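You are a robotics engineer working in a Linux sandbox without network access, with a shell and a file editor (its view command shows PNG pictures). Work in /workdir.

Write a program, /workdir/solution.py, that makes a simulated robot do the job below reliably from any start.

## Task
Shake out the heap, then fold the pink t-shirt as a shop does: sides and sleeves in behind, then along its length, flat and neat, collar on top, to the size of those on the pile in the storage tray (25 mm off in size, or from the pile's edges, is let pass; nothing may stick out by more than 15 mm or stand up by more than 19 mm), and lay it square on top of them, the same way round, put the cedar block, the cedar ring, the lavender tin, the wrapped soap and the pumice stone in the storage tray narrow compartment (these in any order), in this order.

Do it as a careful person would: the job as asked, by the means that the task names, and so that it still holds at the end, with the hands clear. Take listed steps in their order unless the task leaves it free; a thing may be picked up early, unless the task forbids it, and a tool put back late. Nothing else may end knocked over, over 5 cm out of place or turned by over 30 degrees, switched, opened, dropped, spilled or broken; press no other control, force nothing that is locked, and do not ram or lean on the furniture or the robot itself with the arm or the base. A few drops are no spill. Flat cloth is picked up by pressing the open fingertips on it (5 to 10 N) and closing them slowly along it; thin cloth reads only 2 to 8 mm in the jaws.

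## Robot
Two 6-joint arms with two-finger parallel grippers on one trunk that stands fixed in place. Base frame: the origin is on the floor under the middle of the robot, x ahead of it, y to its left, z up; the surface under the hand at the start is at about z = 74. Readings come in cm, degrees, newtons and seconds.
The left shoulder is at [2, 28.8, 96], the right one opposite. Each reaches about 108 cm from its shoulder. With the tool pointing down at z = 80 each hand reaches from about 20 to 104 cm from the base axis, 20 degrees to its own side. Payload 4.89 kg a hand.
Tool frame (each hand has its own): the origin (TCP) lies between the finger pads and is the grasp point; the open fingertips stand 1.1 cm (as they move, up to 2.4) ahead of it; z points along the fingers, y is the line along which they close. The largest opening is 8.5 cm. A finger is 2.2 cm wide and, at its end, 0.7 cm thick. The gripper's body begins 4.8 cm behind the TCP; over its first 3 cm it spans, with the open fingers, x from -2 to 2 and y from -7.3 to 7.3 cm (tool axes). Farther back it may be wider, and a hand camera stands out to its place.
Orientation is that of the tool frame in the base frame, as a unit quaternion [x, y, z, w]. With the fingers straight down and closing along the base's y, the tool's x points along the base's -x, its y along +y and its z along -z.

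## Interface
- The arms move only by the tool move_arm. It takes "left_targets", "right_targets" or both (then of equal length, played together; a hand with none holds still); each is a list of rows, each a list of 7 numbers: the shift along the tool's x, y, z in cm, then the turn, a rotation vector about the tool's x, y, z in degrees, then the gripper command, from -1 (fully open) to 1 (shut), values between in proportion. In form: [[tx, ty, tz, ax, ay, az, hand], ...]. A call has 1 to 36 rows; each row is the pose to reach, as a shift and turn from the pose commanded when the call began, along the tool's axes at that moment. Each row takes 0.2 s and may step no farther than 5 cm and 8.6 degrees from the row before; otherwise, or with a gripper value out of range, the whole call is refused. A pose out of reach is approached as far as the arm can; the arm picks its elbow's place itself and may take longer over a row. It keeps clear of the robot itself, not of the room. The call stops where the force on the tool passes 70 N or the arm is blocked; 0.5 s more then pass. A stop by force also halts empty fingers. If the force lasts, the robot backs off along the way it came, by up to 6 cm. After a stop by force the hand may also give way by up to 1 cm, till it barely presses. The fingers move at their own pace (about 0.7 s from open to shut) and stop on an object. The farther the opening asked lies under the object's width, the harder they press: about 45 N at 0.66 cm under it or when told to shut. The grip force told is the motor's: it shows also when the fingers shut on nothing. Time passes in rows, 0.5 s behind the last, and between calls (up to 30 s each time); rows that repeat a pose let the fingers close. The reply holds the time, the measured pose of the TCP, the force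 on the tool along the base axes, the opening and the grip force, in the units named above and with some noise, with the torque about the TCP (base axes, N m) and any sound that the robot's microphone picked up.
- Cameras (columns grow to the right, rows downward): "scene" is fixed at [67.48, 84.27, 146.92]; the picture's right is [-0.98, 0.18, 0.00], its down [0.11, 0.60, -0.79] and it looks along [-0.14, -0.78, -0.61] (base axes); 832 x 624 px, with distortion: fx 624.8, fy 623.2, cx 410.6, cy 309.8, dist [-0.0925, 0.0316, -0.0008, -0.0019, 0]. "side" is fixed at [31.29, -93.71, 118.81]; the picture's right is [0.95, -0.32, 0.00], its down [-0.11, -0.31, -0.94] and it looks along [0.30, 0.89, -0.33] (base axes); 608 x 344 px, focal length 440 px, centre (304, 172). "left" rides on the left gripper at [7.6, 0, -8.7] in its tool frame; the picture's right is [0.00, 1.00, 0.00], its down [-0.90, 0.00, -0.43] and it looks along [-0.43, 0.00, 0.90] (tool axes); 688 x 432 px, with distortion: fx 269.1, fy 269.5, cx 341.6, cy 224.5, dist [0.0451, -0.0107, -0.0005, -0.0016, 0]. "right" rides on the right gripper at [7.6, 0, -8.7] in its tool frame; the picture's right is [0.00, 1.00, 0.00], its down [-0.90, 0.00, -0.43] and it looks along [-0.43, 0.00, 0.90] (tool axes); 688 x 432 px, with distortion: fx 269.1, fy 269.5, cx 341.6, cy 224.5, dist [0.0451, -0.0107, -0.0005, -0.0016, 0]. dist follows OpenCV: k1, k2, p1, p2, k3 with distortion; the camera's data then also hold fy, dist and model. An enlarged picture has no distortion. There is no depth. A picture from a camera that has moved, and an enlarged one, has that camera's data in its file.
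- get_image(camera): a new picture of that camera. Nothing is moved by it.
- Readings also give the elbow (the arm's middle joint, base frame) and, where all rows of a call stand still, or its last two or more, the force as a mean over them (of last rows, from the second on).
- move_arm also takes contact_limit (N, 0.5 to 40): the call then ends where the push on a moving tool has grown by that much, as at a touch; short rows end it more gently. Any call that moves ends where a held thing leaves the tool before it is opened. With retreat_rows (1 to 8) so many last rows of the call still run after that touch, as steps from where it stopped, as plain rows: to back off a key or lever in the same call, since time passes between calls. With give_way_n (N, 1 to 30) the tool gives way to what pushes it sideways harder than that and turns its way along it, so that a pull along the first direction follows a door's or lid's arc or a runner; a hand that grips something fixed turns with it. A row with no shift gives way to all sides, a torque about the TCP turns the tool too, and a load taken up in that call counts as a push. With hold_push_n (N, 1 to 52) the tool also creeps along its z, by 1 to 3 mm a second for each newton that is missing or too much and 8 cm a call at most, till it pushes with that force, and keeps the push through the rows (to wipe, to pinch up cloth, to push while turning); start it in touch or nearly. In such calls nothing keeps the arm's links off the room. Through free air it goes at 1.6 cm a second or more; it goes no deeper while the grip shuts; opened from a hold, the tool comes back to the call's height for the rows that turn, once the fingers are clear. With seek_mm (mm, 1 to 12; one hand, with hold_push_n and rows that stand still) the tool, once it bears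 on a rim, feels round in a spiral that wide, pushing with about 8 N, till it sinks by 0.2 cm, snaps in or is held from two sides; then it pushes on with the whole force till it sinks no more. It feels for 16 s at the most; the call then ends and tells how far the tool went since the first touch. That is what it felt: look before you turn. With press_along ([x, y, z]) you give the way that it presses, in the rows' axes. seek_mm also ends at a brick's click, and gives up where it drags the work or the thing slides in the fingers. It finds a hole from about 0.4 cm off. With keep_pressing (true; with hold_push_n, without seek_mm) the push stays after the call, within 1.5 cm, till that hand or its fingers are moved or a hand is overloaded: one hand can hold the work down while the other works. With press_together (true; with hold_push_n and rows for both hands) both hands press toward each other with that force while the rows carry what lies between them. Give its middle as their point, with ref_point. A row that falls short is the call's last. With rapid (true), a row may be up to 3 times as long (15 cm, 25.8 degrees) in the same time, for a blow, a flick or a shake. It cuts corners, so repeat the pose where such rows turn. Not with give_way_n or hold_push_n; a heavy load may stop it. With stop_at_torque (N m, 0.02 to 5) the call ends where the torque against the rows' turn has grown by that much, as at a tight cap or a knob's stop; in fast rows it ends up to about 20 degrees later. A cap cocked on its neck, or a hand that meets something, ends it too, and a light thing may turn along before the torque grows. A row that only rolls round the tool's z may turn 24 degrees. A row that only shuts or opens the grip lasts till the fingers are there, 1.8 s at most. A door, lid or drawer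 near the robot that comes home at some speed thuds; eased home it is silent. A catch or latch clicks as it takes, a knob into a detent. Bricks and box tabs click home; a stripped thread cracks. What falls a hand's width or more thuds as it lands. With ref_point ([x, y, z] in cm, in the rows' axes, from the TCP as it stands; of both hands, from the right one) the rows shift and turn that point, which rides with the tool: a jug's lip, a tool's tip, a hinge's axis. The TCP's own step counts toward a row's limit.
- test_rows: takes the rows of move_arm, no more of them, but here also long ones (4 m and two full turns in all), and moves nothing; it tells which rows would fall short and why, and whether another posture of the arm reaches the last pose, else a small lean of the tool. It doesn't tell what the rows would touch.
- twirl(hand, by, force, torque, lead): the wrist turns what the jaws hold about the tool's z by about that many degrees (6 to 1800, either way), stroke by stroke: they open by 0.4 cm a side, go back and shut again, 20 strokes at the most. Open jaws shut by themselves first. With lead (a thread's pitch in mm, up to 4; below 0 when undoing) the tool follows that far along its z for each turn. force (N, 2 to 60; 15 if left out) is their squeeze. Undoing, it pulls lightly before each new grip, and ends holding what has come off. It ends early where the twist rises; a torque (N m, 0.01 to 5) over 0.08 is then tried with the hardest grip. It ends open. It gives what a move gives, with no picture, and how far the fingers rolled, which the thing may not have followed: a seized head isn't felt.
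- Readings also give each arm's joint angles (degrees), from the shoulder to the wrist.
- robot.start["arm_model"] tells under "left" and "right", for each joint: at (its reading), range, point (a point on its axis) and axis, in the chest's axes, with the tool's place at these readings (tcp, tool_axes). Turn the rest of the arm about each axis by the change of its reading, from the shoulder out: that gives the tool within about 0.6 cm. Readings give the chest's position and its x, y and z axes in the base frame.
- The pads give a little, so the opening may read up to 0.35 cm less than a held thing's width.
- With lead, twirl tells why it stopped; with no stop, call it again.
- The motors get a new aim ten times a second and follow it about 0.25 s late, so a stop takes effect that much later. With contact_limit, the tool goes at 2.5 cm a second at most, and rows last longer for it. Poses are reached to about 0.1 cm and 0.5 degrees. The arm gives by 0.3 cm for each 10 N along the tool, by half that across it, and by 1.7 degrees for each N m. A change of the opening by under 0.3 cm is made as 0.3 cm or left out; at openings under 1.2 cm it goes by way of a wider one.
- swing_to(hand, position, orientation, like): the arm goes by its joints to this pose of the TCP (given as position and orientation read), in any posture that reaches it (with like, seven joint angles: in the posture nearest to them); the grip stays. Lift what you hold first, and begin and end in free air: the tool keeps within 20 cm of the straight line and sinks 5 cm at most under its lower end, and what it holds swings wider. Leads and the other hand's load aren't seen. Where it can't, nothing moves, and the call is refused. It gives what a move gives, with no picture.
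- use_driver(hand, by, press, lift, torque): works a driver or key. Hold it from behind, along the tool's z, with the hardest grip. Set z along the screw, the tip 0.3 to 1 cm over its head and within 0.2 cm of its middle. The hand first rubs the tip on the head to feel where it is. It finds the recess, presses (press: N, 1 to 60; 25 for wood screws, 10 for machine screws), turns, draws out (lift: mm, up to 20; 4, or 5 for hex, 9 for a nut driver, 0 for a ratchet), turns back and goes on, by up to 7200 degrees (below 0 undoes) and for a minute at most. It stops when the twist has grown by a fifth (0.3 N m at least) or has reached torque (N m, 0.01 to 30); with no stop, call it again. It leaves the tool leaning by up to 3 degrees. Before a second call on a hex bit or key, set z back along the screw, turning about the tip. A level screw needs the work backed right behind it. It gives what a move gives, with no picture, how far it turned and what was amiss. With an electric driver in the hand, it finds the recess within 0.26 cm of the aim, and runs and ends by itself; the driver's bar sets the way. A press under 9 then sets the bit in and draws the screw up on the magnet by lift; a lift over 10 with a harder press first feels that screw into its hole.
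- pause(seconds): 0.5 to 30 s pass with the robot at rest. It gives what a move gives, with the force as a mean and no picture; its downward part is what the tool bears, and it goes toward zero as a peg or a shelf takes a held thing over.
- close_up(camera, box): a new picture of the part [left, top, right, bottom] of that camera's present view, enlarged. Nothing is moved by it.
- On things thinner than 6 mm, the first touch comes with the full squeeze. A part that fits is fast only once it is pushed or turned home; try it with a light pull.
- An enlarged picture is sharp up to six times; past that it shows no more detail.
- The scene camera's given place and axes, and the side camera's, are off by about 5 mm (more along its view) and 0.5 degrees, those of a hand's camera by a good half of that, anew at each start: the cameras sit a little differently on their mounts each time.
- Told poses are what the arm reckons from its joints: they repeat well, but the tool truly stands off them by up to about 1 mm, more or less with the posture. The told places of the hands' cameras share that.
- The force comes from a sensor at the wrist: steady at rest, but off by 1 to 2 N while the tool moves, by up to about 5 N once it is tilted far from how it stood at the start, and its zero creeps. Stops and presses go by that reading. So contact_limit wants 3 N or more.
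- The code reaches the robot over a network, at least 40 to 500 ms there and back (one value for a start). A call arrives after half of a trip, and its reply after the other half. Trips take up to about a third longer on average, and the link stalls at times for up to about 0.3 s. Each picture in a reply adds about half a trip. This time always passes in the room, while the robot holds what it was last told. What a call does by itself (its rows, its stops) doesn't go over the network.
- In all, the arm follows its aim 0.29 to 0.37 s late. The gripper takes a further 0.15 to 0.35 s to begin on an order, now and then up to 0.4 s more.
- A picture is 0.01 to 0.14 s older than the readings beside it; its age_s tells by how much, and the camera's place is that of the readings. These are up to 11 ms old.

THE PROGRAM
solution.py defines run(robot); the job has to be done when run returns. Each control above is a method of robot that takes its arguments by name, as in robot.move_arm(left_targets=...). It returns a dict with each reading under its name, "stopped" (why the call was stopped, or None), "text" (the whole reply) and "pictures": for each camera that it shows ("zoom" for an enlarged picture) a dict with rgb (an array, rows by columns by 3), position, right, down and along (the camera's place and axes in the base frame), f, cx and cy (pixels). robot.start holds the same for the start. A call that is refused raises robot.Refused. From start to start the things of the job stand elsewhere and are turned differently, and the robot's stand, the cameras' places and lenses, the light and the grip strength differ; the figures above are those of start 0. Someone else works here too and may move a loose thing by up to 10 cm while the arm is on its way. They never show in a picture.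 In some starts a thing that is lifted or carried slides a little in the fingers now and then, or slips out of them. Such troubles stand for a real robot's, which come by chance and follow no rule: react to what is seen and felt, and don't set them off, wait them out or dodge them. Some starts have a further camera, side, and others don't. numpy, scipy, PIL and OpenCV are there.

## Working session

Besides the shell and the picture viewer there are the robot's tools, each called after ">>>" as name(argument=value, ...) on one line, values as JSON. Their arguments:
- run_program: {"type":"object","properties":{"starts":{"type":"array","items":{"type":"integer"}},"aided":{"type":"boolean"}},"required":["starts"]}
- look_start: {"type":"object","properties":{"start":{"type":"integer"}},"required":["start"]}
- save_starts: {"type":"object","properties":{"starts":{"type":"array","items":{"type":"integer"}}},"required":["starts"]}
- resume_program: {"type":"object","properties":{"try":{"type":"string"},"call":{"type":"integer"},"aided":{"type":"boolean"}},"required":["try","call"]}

Start 0 reads:
clock: 0.0
left_position: [54.5, 13.38, 108.55]
left_orientation: [0.0, 1.0, 0.001, 0.001]
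left_wrist_force: [0.0, 0.0, 0.0]
left_torque: [0.0, 0.0, 0.0]
left_gripper_width: 8.52
left_grip_force: 0.1
left_joint angles: [16.8, 7.9, 0.0, 89.9, 97.9, 90.1, 16.8]
left_elbow: [11.41, 39.6, 138.09]
right_position: [57.82, -43.97, 102.72]
right_orientation: [0.0, 1.0, 0.0, 0.0]
right_wrist_force: [0.0, 0.0, 0.0]
right_torque: [0.0, 0.0, 0.0]
right_gripper_width: 8.52
right_grip_force: 0.0
right_joint angles: [-17.1, 3.6, 0.0, 103.5, 107.1, 90.0, -17.1]
right_elbow: [8.71, -42.11, 138.39]
chest position: [0.0, 0.01, 95.98]
chest axes: [[1.0, 0.0, 0.0], [0.0, 1.0, 0.0], [0.0, 0.0, 1.0]]
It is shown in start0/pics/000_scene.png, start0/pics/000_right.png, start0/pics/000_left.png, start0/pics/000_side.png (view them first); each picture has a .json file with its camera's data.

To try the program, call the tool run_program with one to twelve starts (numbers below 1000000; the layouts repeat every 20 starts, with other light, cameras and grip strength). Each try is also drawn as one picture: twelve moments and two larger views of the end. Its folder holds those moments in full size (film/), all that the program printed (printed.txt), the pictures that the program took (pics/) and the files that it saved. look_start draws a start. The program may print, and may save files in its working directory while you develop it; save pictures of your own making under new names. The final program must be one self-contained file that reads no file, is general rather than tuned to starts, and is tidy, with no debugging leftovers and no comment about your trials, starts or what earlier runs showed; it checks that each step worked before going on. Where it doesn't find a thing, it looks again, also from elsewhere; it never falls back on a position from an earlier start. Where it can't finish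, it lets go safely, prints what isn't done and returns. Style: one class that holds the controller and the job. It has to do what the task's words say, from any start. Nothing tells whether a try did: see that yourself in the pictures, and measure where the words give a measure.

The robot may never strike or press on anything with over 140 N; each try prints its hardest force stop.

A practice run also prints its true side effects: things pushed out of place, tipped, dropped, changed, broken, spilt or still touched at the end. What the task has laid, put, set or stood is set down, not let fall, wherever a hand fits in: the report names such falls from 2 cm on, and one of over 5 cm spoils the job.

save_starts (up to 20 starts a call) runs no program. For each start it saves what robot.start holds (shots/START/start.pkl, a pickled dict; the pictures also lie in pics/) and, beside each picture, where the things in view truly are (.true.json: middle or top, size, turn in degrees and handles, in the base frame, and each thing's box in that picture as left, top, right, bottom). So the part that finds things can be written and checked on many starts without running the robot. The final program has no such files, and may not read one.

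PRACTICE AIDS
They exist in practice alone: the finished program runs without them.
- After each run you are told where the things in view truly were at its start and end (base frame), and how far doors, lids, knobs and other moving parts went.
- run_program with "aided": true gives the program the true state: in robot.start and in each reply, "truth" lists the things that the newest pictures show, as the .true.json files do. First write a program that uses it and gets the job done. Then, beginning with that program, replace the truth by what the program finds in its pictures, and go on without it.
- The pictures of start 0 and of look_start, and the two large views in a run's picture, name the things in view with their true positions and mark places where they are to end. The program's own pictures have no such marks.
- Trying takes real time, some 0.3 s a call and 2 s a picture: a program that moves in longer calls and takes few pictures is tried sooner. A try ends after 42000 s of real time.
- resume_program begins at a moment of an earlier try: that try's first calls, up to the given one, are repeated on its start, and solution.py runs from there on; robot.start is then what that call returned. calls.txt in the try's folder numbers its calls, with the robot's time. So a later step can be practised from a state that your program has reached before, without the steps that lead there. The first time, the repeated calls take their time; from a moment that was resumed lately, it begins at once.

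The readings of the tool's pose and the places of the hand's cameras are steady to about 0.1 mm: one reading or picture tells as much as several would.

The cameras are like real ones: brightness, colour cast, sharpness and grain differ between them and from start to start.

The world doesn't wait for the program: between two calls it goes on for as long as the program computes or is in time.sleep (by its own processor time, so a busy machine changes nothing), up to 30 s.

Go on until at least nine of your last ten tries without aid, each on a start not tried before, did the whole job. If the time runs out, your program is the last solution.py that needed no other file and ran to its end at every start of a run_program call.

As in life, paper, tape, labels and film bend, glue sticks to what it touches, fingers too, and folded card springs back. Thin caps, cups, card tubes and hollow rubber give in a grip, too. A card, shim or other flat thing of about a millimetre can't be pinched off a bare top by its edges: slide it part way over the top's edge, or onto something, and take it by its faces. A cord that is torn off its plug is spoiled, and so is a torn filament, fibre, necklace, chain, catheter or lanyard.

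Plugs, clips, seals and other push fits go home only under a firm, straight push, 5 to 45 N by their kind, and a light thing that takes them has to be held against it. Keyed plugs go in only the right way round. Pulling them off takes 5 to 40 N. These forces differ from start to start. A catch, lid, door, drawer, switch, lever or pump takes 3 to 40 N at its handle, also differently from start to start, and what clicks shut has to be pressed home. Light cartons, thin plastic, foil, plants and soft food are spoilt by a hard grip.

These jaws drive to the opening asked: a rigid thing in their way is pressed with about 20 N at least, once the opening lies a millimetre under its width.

```bash
cd /workdir; ls -laR . | head -100; nproc; free -g; python3 -c "import numpy, scipy, cv2, PIL; print(numpy.__version__, scipy.__version__, cv2.__version__, PIL.__version__)"; python3 --version
```

```text
.:
total 16
drwxr-xr-x  4 agent agent 4096 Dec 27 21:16 .
drwxr-xr-x 22 root  root  4096 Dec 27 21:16 ..
drwxr-xr-x  2 agent agent 4096 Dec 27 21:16 pics
drwxr-xr-x  3 agent agent 4096 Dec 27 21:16 start0

./pics:
total 8
drwxr-xr-x 2 agent agent 4096 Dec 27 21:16 .
drwxr-xr-x 4 agent agent 4096 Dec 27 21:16 ..

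./start0:
total 12
drwxr-xr-x 3 agent agent 4096 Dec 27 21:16 .
drwxr-xr-x 4 agent agent 4096 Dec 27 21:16 ..
drwxr-xr-x 2 agent agent 4096 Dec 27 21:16 pics

./start0/pics:
total 1856
drwxr-xr-x 2 agent agent   4096 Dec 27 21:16 .
drwxr-xr-x 3 agent agent   4096 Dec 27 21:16 ..
-rw-r--r-- 1 agent agent    270 Jan  1  1970 000_left.json
-rw-r--r-- 1 agent agent 436913 Jan  1  1970 000_left.png
-rw-r--r-- 1 agent agent    276 Jan  1  1970 000_right.json
-rw-r--r-- 1 agent agent 391011 Jan  1  1970 000_right.png
-rw-r--r-- 1 agent agent    276 Jan  1  1970 000_scene.json
-rw-r--r-- 1 agent agent 681046 Jan  1  1970 000_scene.png
-rw-r--r-- 1 agent agent    197 Jan  1  1970 000_side.json
-rw-r--r-- 1 agent agent 358234 Jan  1  1970 000_side.png
2
               total        used        free      shared  buff/cache   available
Mem:               3           0           3           0           0           3
Swap:              0           0           0
2.3.5 1.16.1 4.12.0 12.3.0
Python 3.13.15
```

View /workdir/start0/pics/000_scene.png

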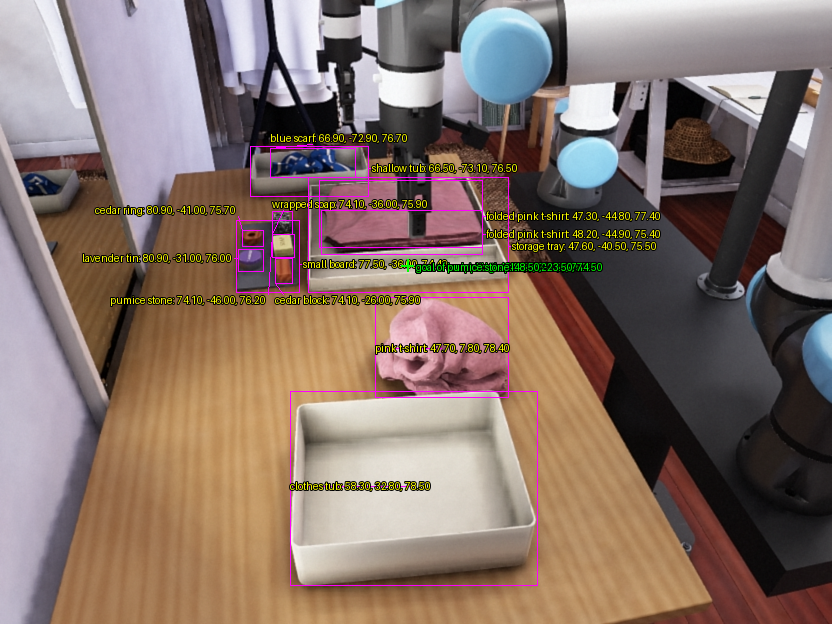

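View /workdir/start0/pics/000_right.png

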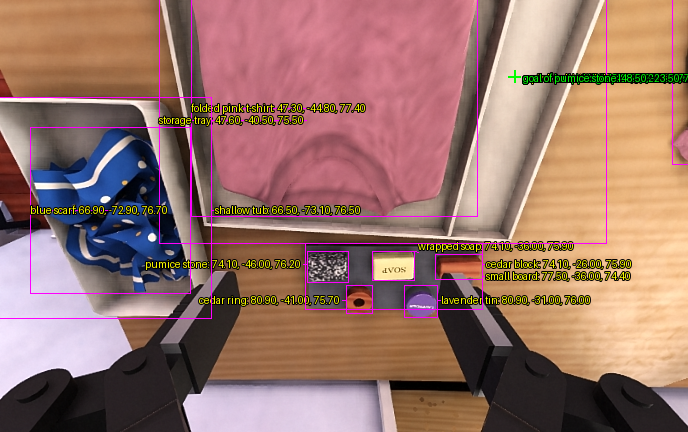

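View /workdir/start0/pics/000_left.png

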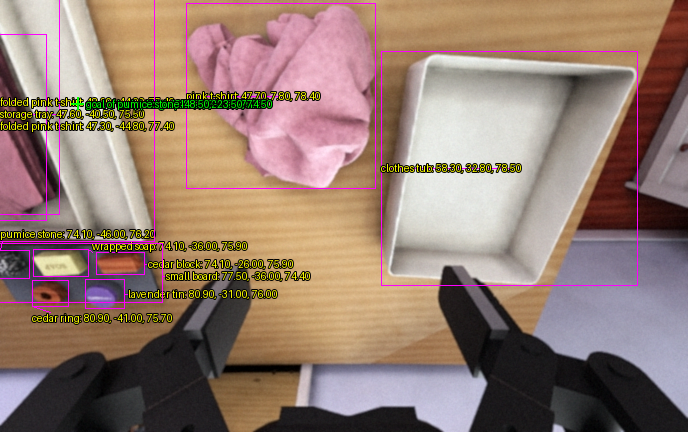

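View /workdir/start0/pics/000_side.png

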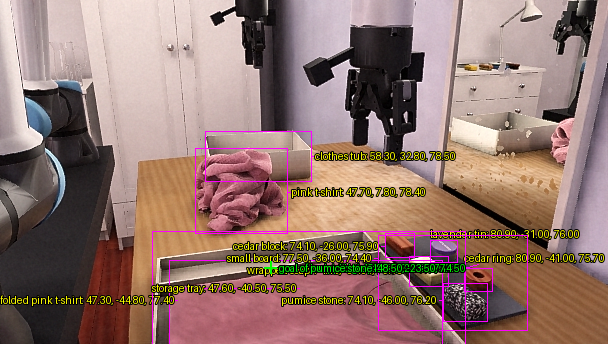

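>>> save_starts(starts=[0,1,2,3,4,5,6,7,8,9,10,11,12,13,14,15,16,17,18,19])

```text
shots/0: start.pkl, pics/000_scene.true.json, pics/000_right.true.json, pics/000_left.true.json, pics/000_side.true.json
shots/1: start.pkl, pics/000_scene.true.json, pics/000_right.true.json, pics/000_left.true.json, pics/000_side.true.json
shots/2: start.pkl, pics/000_scene.true.json, pics/000_right.true.json, pics/000_left.true.json, pics/000_side.true.json
shots/3: start.pkl, pics/000_scene.true.json, pics/000_right.true.json, pics/000_left.true.json, pics/000_side.true.json
shots/4: start.pkl, pics/000_scene.true.json, pics/000_right.true.json, pics/000_left.true.json, pics/000_side.true.json
shots/5: start.pkl, pics/000_scene.true.json, pics/000_right.true.json, pics/000_left.true.json, pics/000_side.true.json
shots/6: start.pkl, pics/000_scene.true.json, pics/000_right.true.json, pics/000_left.true.json, pics/000_side.true.json
shots/7: start.pkl, pics/000_scene.true.json, pics/000_right.true.json, pics/000_left.true.json, pics/000_side.true.json
shots/8: start.pkl, pics/000_scene.true.json, pics/000_right.true.json, pics/000_left.true.json, pics/000_side.true.json
shots/9: start.pkl, pics/000_scene.true.json, pics/000_right.true.json, pics/000_left.true.json, pics/000_side.true.json
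shots/10: start.pkl, pics/000_scene.true.json, pics/000_right.true.json, pics/000_left.true.json, pics/000_side.true.json
shots/11: start.pkl, pics/000_scene.true.json, pics/000_right.true.json, pics/000_left.true.json, pics/000_side.true.json
shots/12: start.pkl, pics/000_scene.true.json, pics/000_right.true.json, pics/000_left.true.json, pics/000_side.true.json
shots/13: start.pkl, pics/000_scene.true.json, pics/000_right.true.json, pics/000_left.true.json, pics/000_side.true.json
shots/14: start.pkl, pics/000_scene.true.json, pics/000_right.true.json, pics/000_left.true.json, pics/000_side.true.json
shots/15: start.pkl, pics/000_scene.true.json, pics/000_right.true.json, pics/000_left.true.json, pics/000_side.true.json
shots/16: start.pkl, pics/000_scene.true.json, pics/000_right.true.json, pics/000_left.true.json, pics/000_side.true.json
shots/17: start.pkl, pics/000_scene.true.json, pics/000_right.true.json, pics/000_left.true.json, pics/000_side.true.json
shots/18: start.pkl, pics/000_scene.true.json, pics/000_right.true.json, pics/000_left.true.json, pics/000_side.true.json
shots/19: start.pkl, pics/000_scene.true.json, pics/000_right.true.json, pics/000_left.true.json, pics/000_side.true.json
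```

```bash
cd /workdir; cat start0/pics/*.json; ls -R shots | head -60
```

```text
{"position": [46.86, 13.32, 117.33], "right": [-0.0011, 1.0, 0.0], "down": [0.9021, 0.0009, 0.4314], "along": [0.4314, 0.0005, -0.9021], "f": 269.1, "cx": 341.6, "cy": 224.5, "fy": 269.5, "dist": [0.0451, -0.0107, -0.0005, -0.0016, 0], "model": "radial", "age_s": 0.079}{"position": [50.17, -43.99, 111.44], "right": [-0.0003, 1.0, -0.0016], "down": [0.9027, 0.0009, 0.4302], "along": [0.4302, -0.0013, -0.9027], "f": 269.1, "cx": 341.6, "cy": 224.5, "fy": 269.5, "dist": [0.0451, -0.0107, -0.0005, -0.0016, 0], "model": "radial", "age_s": 0.101}{"position": [67.48, 84.27, 146.92], "right": [-0.9838, 0.1793, 0.0], "down": [0.1091, 0.5989, -0.7934], "along": [-0.1422, -0.7805, -0.6087], "f": 624.8, "cx": 410.6, "cy": 309.8, "fy": 623.2, "dist": [-0.0925, 0.0316, -0.0008, -0.0019, 0], "model": "radial", "age_s": 0.103}{"position": [31.29, -93.71, 118.81], "right": [0.9475, -0.3198, 0.0], "down": [-0.1061, -0.3143, -0.9434], "along": [0.3017, 0.8938, -0.3318], "f": 440.3, "cx": 304.0, "cy": 172.0, "age_s": 0.076}shots:
0
1
10
11
12
13
14
15
16
17
18
19
2
3
4
5
6
7
8
9

shots/0:
pics
start.pkl

shots/0/pics:
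000_left.json
000_left.png
000_left.true.json
000_right.json
000_right.png
000_right.true.json
000_scene.json
000_scene.png
000_scene.true.json
000_side.json
000_side.png
000_side.true.json

shots/1:
pics
start.pkl

shots/1/pics:
000_left.json
000_left.png
000_left.true.json
000_right.json
000_right.png
000_right.true.json
000_scene.json
000_scene.png
000_scene.true.json
000_side.json
000_side.png
000_side.true.json

shots/10:
pics
```

```bash
cd /workdir; cat shots/0/pics/000_scene.true.json; echo; python3 -c "
import pickle
d=pickle.load(open('shots/0/start.pkl','rb'))
for k,v in d.items():
    if k=='pictures':
        for c,p in v.items(): print(c,{a:(b.shape if hasattr(b,'shape') else b) for a,b in p.items()})
    else: print(k,':',v)
"
```

```text
{"time_s": 0.0, "things": [{"name": "pink t-shirt", "centre": [47.7, 7.8, 78.4], "corners": [[41.1, -6.7, 74.7], [58.5, 0.6, 75.0], [54.0, 15.3, 80.1], [38.7, 14.8, 74.3]], "top_z": 88.4, "own_corners": [[38.3, 7.0, 74.3], [48.7, 9.6, 74.2], [39.6, -4.8, 75.2], [40.8, 13.7, 74.1]], "lies_open": 0.12, "neck": [58.6, 4.6, 74.4], "box": [375, 297, 508, 397]}, {"name": "cedar block", "centre": [74.1, -26.0, 75.9], "size": [6.0, 3.0, 2.2], "yaw": -86.0, "tilt": 0, "foot_top_z": [74.8, 77.0], "box": [275, 258, 292, 283]}, {"name": "storage tray narrow compartment", "top": [48.5, -23.5, 74.5], "size": [7.8, 39.8], "yaw": -93.0}, {"name": "cedar ring", "centre": [80.9, -41.0, 75.7], "size": [4.4, 4.2, 1.8], "yaw": -94.0, "tilt": 0, "foot_top_z": [74.8, 76.6], "box": [242, 230, 263, 246]}, {"name": "lavender tin", "centre": [80.9, -31.0, 76.0], "size": [4.8, 4.8, 2.4], "yaw": -94.0, "tilt": 0, "foot_top_z": [74.8, 77.2], "box": [238, 249, 263, 271]}, {"name": "wrapped soap", "centre": [74.1, -36.0, 75.9], "size": [6.2, 4.0, 2.2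], "yaw": -86.0, "tilt": 0, "foot_top_z": [74.8, 77.0], "box": [272, 234, 294, 257]}, {"name": "pumice stone", "centre": [74.1, -46.0, 76.2], "size": [6.0, 3.8, 2.8], "yaw": -86.0, "tilt": 0, "foot_top_z": [74.8, 77.6], "box": [272, 211, 292, 234]}, {"name": "folded pink t-shirt", "centre": [47.3, -44.8, 77.4], "size": [28.6, 37.2, 2.0], "yaw": -92.0, "tilt": 0, "foot_top_z": [76.5, 78.4], "box": [319, 180, 482, 247]}, {"name": "folded pink t-shirt", "centre": [48.2, -44.9, 75.4], "size": [28.6, 37.2, 2.0], "yaw": -94.0, "tilt": 0, "foot_top_z": [74.1, 76.7], "box": [321, 210, 482, 254]}, {"name": "storage tray", "centre": [47.6, -40.5, 75.5], "size": [43.0, 41.0, 3.0], "yaw": -93.0, "tilt": 0, "foot_top_z": [74.0, 77.0], "box": [308, 177, 508, 292]}, {"name": "small board", "centre": [77.5, -36.0, 74.4], "size": [27.0, 12.5, 0.8], "yaw": -90.0, "tilt": 0, "foot_top_z": [74.0, 74.8], "box": [236, 220, 299, 292]}, {"name": "clothes tub", "centre": [58.3, 32.8, 78.5], "size": [23.2, 29.0, 9.0], "yaw": -94.0, "tilt": 0, "foot_top_z": [74.0, 83.0], "box": [290, 391, 537, 585]}, {"name": "blue scarf", "centre": [66.9, -72.9, 76.7], "corners": [[58.7, -80.7, 75.6], [76.6, -80.4, 74.6], [75.5, -65.4, 77.1], [56.3, -65.8, 76.4]], "top_z": 81.3, "own_corners": [[73.5, -65.9, 74.4], [57.9, -66.7, 74.4], [58.3, -77.6, 74.4], [76.6, -80.4, 74.6]], "lies_open": 0.28, "box": [270, 148, 355, 177]}, {"name": "shallow tub", "centre": [66.5, -73.1, 76.5], "size": [16.0, 30.0, 5.0], "yaw": -90.0, "tilt": 0, "foot_top_z": [74.0, 79.0], "box": [250, 146, 368, 196]}]}
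stopped : None
text : clock: 0.0
left_position: [54.5, 13.38, 108.55]
left_orientation: [0.0, 1.0, 0.001, 0.001]
left_wrist_force: [0.0, 0.0, 0.0]
left_torque: [0.0, 0.0, 0.0]
left_gripper_width: 8.52
left_grip_force: 0.1
left_joint angles: [16.8, 7.9, 0.0, 89.9, 97.9, 90.1, 16.8]
left_elbow: [11.41, 39.6, 138.09]
right_position: [57.82, -43.97, 102.72]
right_orientation: [0.0, 1.0, 0.0, 0.0]
right_wrist_force: [0.0, 0.0, 0.0]
right_torque: [0.0, 0.0, 0.0]
right_gripper_width: 8.52
right_grip_force: 0.0
right_joint angles: [-17.1, 3.6, 0.0, 103.5, 107.1, 90.0, -17.1]
right_elbow: [8.71, -42.11, 138.39]
chest position: [0.0, 0.01, 95.98]
chest axes: [[1.0, 0.0, 0.0], [0.0, 1.0, 0.0], [0.0, 0.0, 1.0]]
clock : 0.0
left_position : [54.5, 13.38, 108.55]
left_orientation : [0.0, 1.0, 0.001, 0.001]
left_wrist_force : [0.0, 0.0, 0.0]
left_torque : [0.0, 0.0, 0.0]
left_gripper_width : 8.52
left_grip_force : 0.1
left_joint angles : [16.8, 7.9, 0.0, 89.9, 97.9, 90.1, 16.8]
left_elbow : [11.41, 39.6, 138.09]
right_position : [57.82, -43.97, 102.72]
right_orientation : [0.0, 1.0, 0.0, 0.0]
right_wrist_force : [0.0, 0.0, 0.0]
right_torque : [0.0, 0.0, 0.0]
right_gripper_width : 8.52
right_grip_force : 0.0
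right_joint angles : [-17.1, 3.6, 0.0, 103.5, 107.1, 90.0, -17.1]
right_elbow : [8.71, -42.11, 138.39]
chest position : [0.0, 0.01, 95.98]
chest axes : [[1.0, 0.0, 0.0], [0.0, 1.0, 0.0], [0.0, 0.0, 1.0]]
scene {'position': (3,), 'right': (3,), 'down': (3,), 'along': (3,), 'f': 624.8, 'cx': 410.6, 'cy': 309.8, 'fy': 623.2, 'dist': (5,), 'model': 'radial', 'age_s': 0.103, 'rgb': (624, 832, 3)}
right {'position': (3,), 'right': (3,), 'down': (3,), 'along': (3,), 'f': 269.1, 'cx': 341.6, 'cy': 224.5, 'fy': 269.5, 'dist': (5,), 'model': 'radial', 'age_s': 0.101, 'rgb': (432, 688, 3)}
left {'position': (3,), 'right': (3,), 'down': (3,), 'along': (3,), 'f': 269.1, 'cx': 341.6, 'cy': 224.5, 'fy': 269.5, 'dist': (5,), 'model': 'radial', 'age_s': 0.079, 'rgb': (432, 688, 3)}
side {'position': (3,), 'right': (3,), 'down': (3,), 'along': (3,), 'f': 440.3, 'cx': 304.0, 'cy': 172.0, 'age_s': 0.076, 'rgb': (344, 608, 3)}
arm_model : {'left': {'at': [16.82, 7.93, 0.0, 89.91, 97.9, 90.08, 16.84], 'range': [[-170.0, 170.0], [-95.0, 112.0], [0.0, 0.0], [2.0, 164.0], [-66.0, 273.0], [-170.0, 170.0], [-175.0, 175.0]], 'point': [[6.0, 42.0, 0.0], [2.01, 28.79, 0.0], [2.01, 28.79, 0.0], [11.41, 39.63, 42.09], [48.58, 28.39, 36.75], [44.9, 16.24, 36.75], [54.49, 13.35, 26.76]], 'axis': [[0.0, 0.0, -1.0], [0.2894, 0.9572, 0.0], [0.0, 0.0, 0.0], [0.2894, 0.9572, 0.0], [-0.2894, -0.9572, 0.0], [0.9572, -0.2894, 0.0011], [-0.0015, -0.001, 1.0]], 'slides': [False, False, False, False, False, False, False], 'tcp': [54.51, 13.37, 12.56], 'tool_axes': [[-1.0, -0.0003, -0.0015], [-0.0003, 1.0, 0.001], [0.0015, 0.001, -1.0]]}, 'right': {'at': [-17.13, 3.56, 0.0, 103.51, 107.08, 90.01, -17.11], 'range': [[-170.0, 170.0], [-95.0, 112.0], [0.0, 0.0], [2.0, 164.0], [-66.0, 273.0], [-170.0, 170.0], [-175.0, 175.0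]], 'point': [[6.0, -42.0, 0.0], [10.06, -28.81, 0.0], [10.06, -28.81, 0.0], [8.73, -42.11, 42.42], [44.54, -53.14, 30.91], [48.28, -41.01, 30.91], [57.84, -43.95, 20.91]], 'axis': [[0.0, 0.0, 1.0], [0.2945, 0.9556, 0.0], [0.0, 0.0, 0.0], [0.2945, 0.9556, 0.0], [-0.2945, -0.9556, 0.0], [-0.9556, 0.2945, 0.0], [0.0, -0.0002, -1.0]], 'slides': [False, False, False, False, False, False, False], 'tcp': [57.84, -43.96, 6.7], 'tool_axes': [[-1.0, 0.0003, 0.0], [0.0003, 1.0, -0.0002], [0.0, -0.0002, -1.0]]}}
```

```bash
cd /workdir; mkdir -p dev; python3 -c "
from PIL import Image, ImageDraw
for part in range(4):
    W=Image.new('RGB',(832*3,624*2))
    for j in range(5):
        i=part*5+j
        im=Image.open(f'shots/{i}/pics/000_scene.png').convert('RGB')
        ImageDraw.Draw(im).text((10,10),str(i),fill=(255,0,0),font_size=40)
        W.paste(im.resize((832,624)),((j%3)*832,(j//3)*624))
    W.resize((1872,936)).save(f'dev/scenes{part}.png')
"
```

```text
(no output)
```

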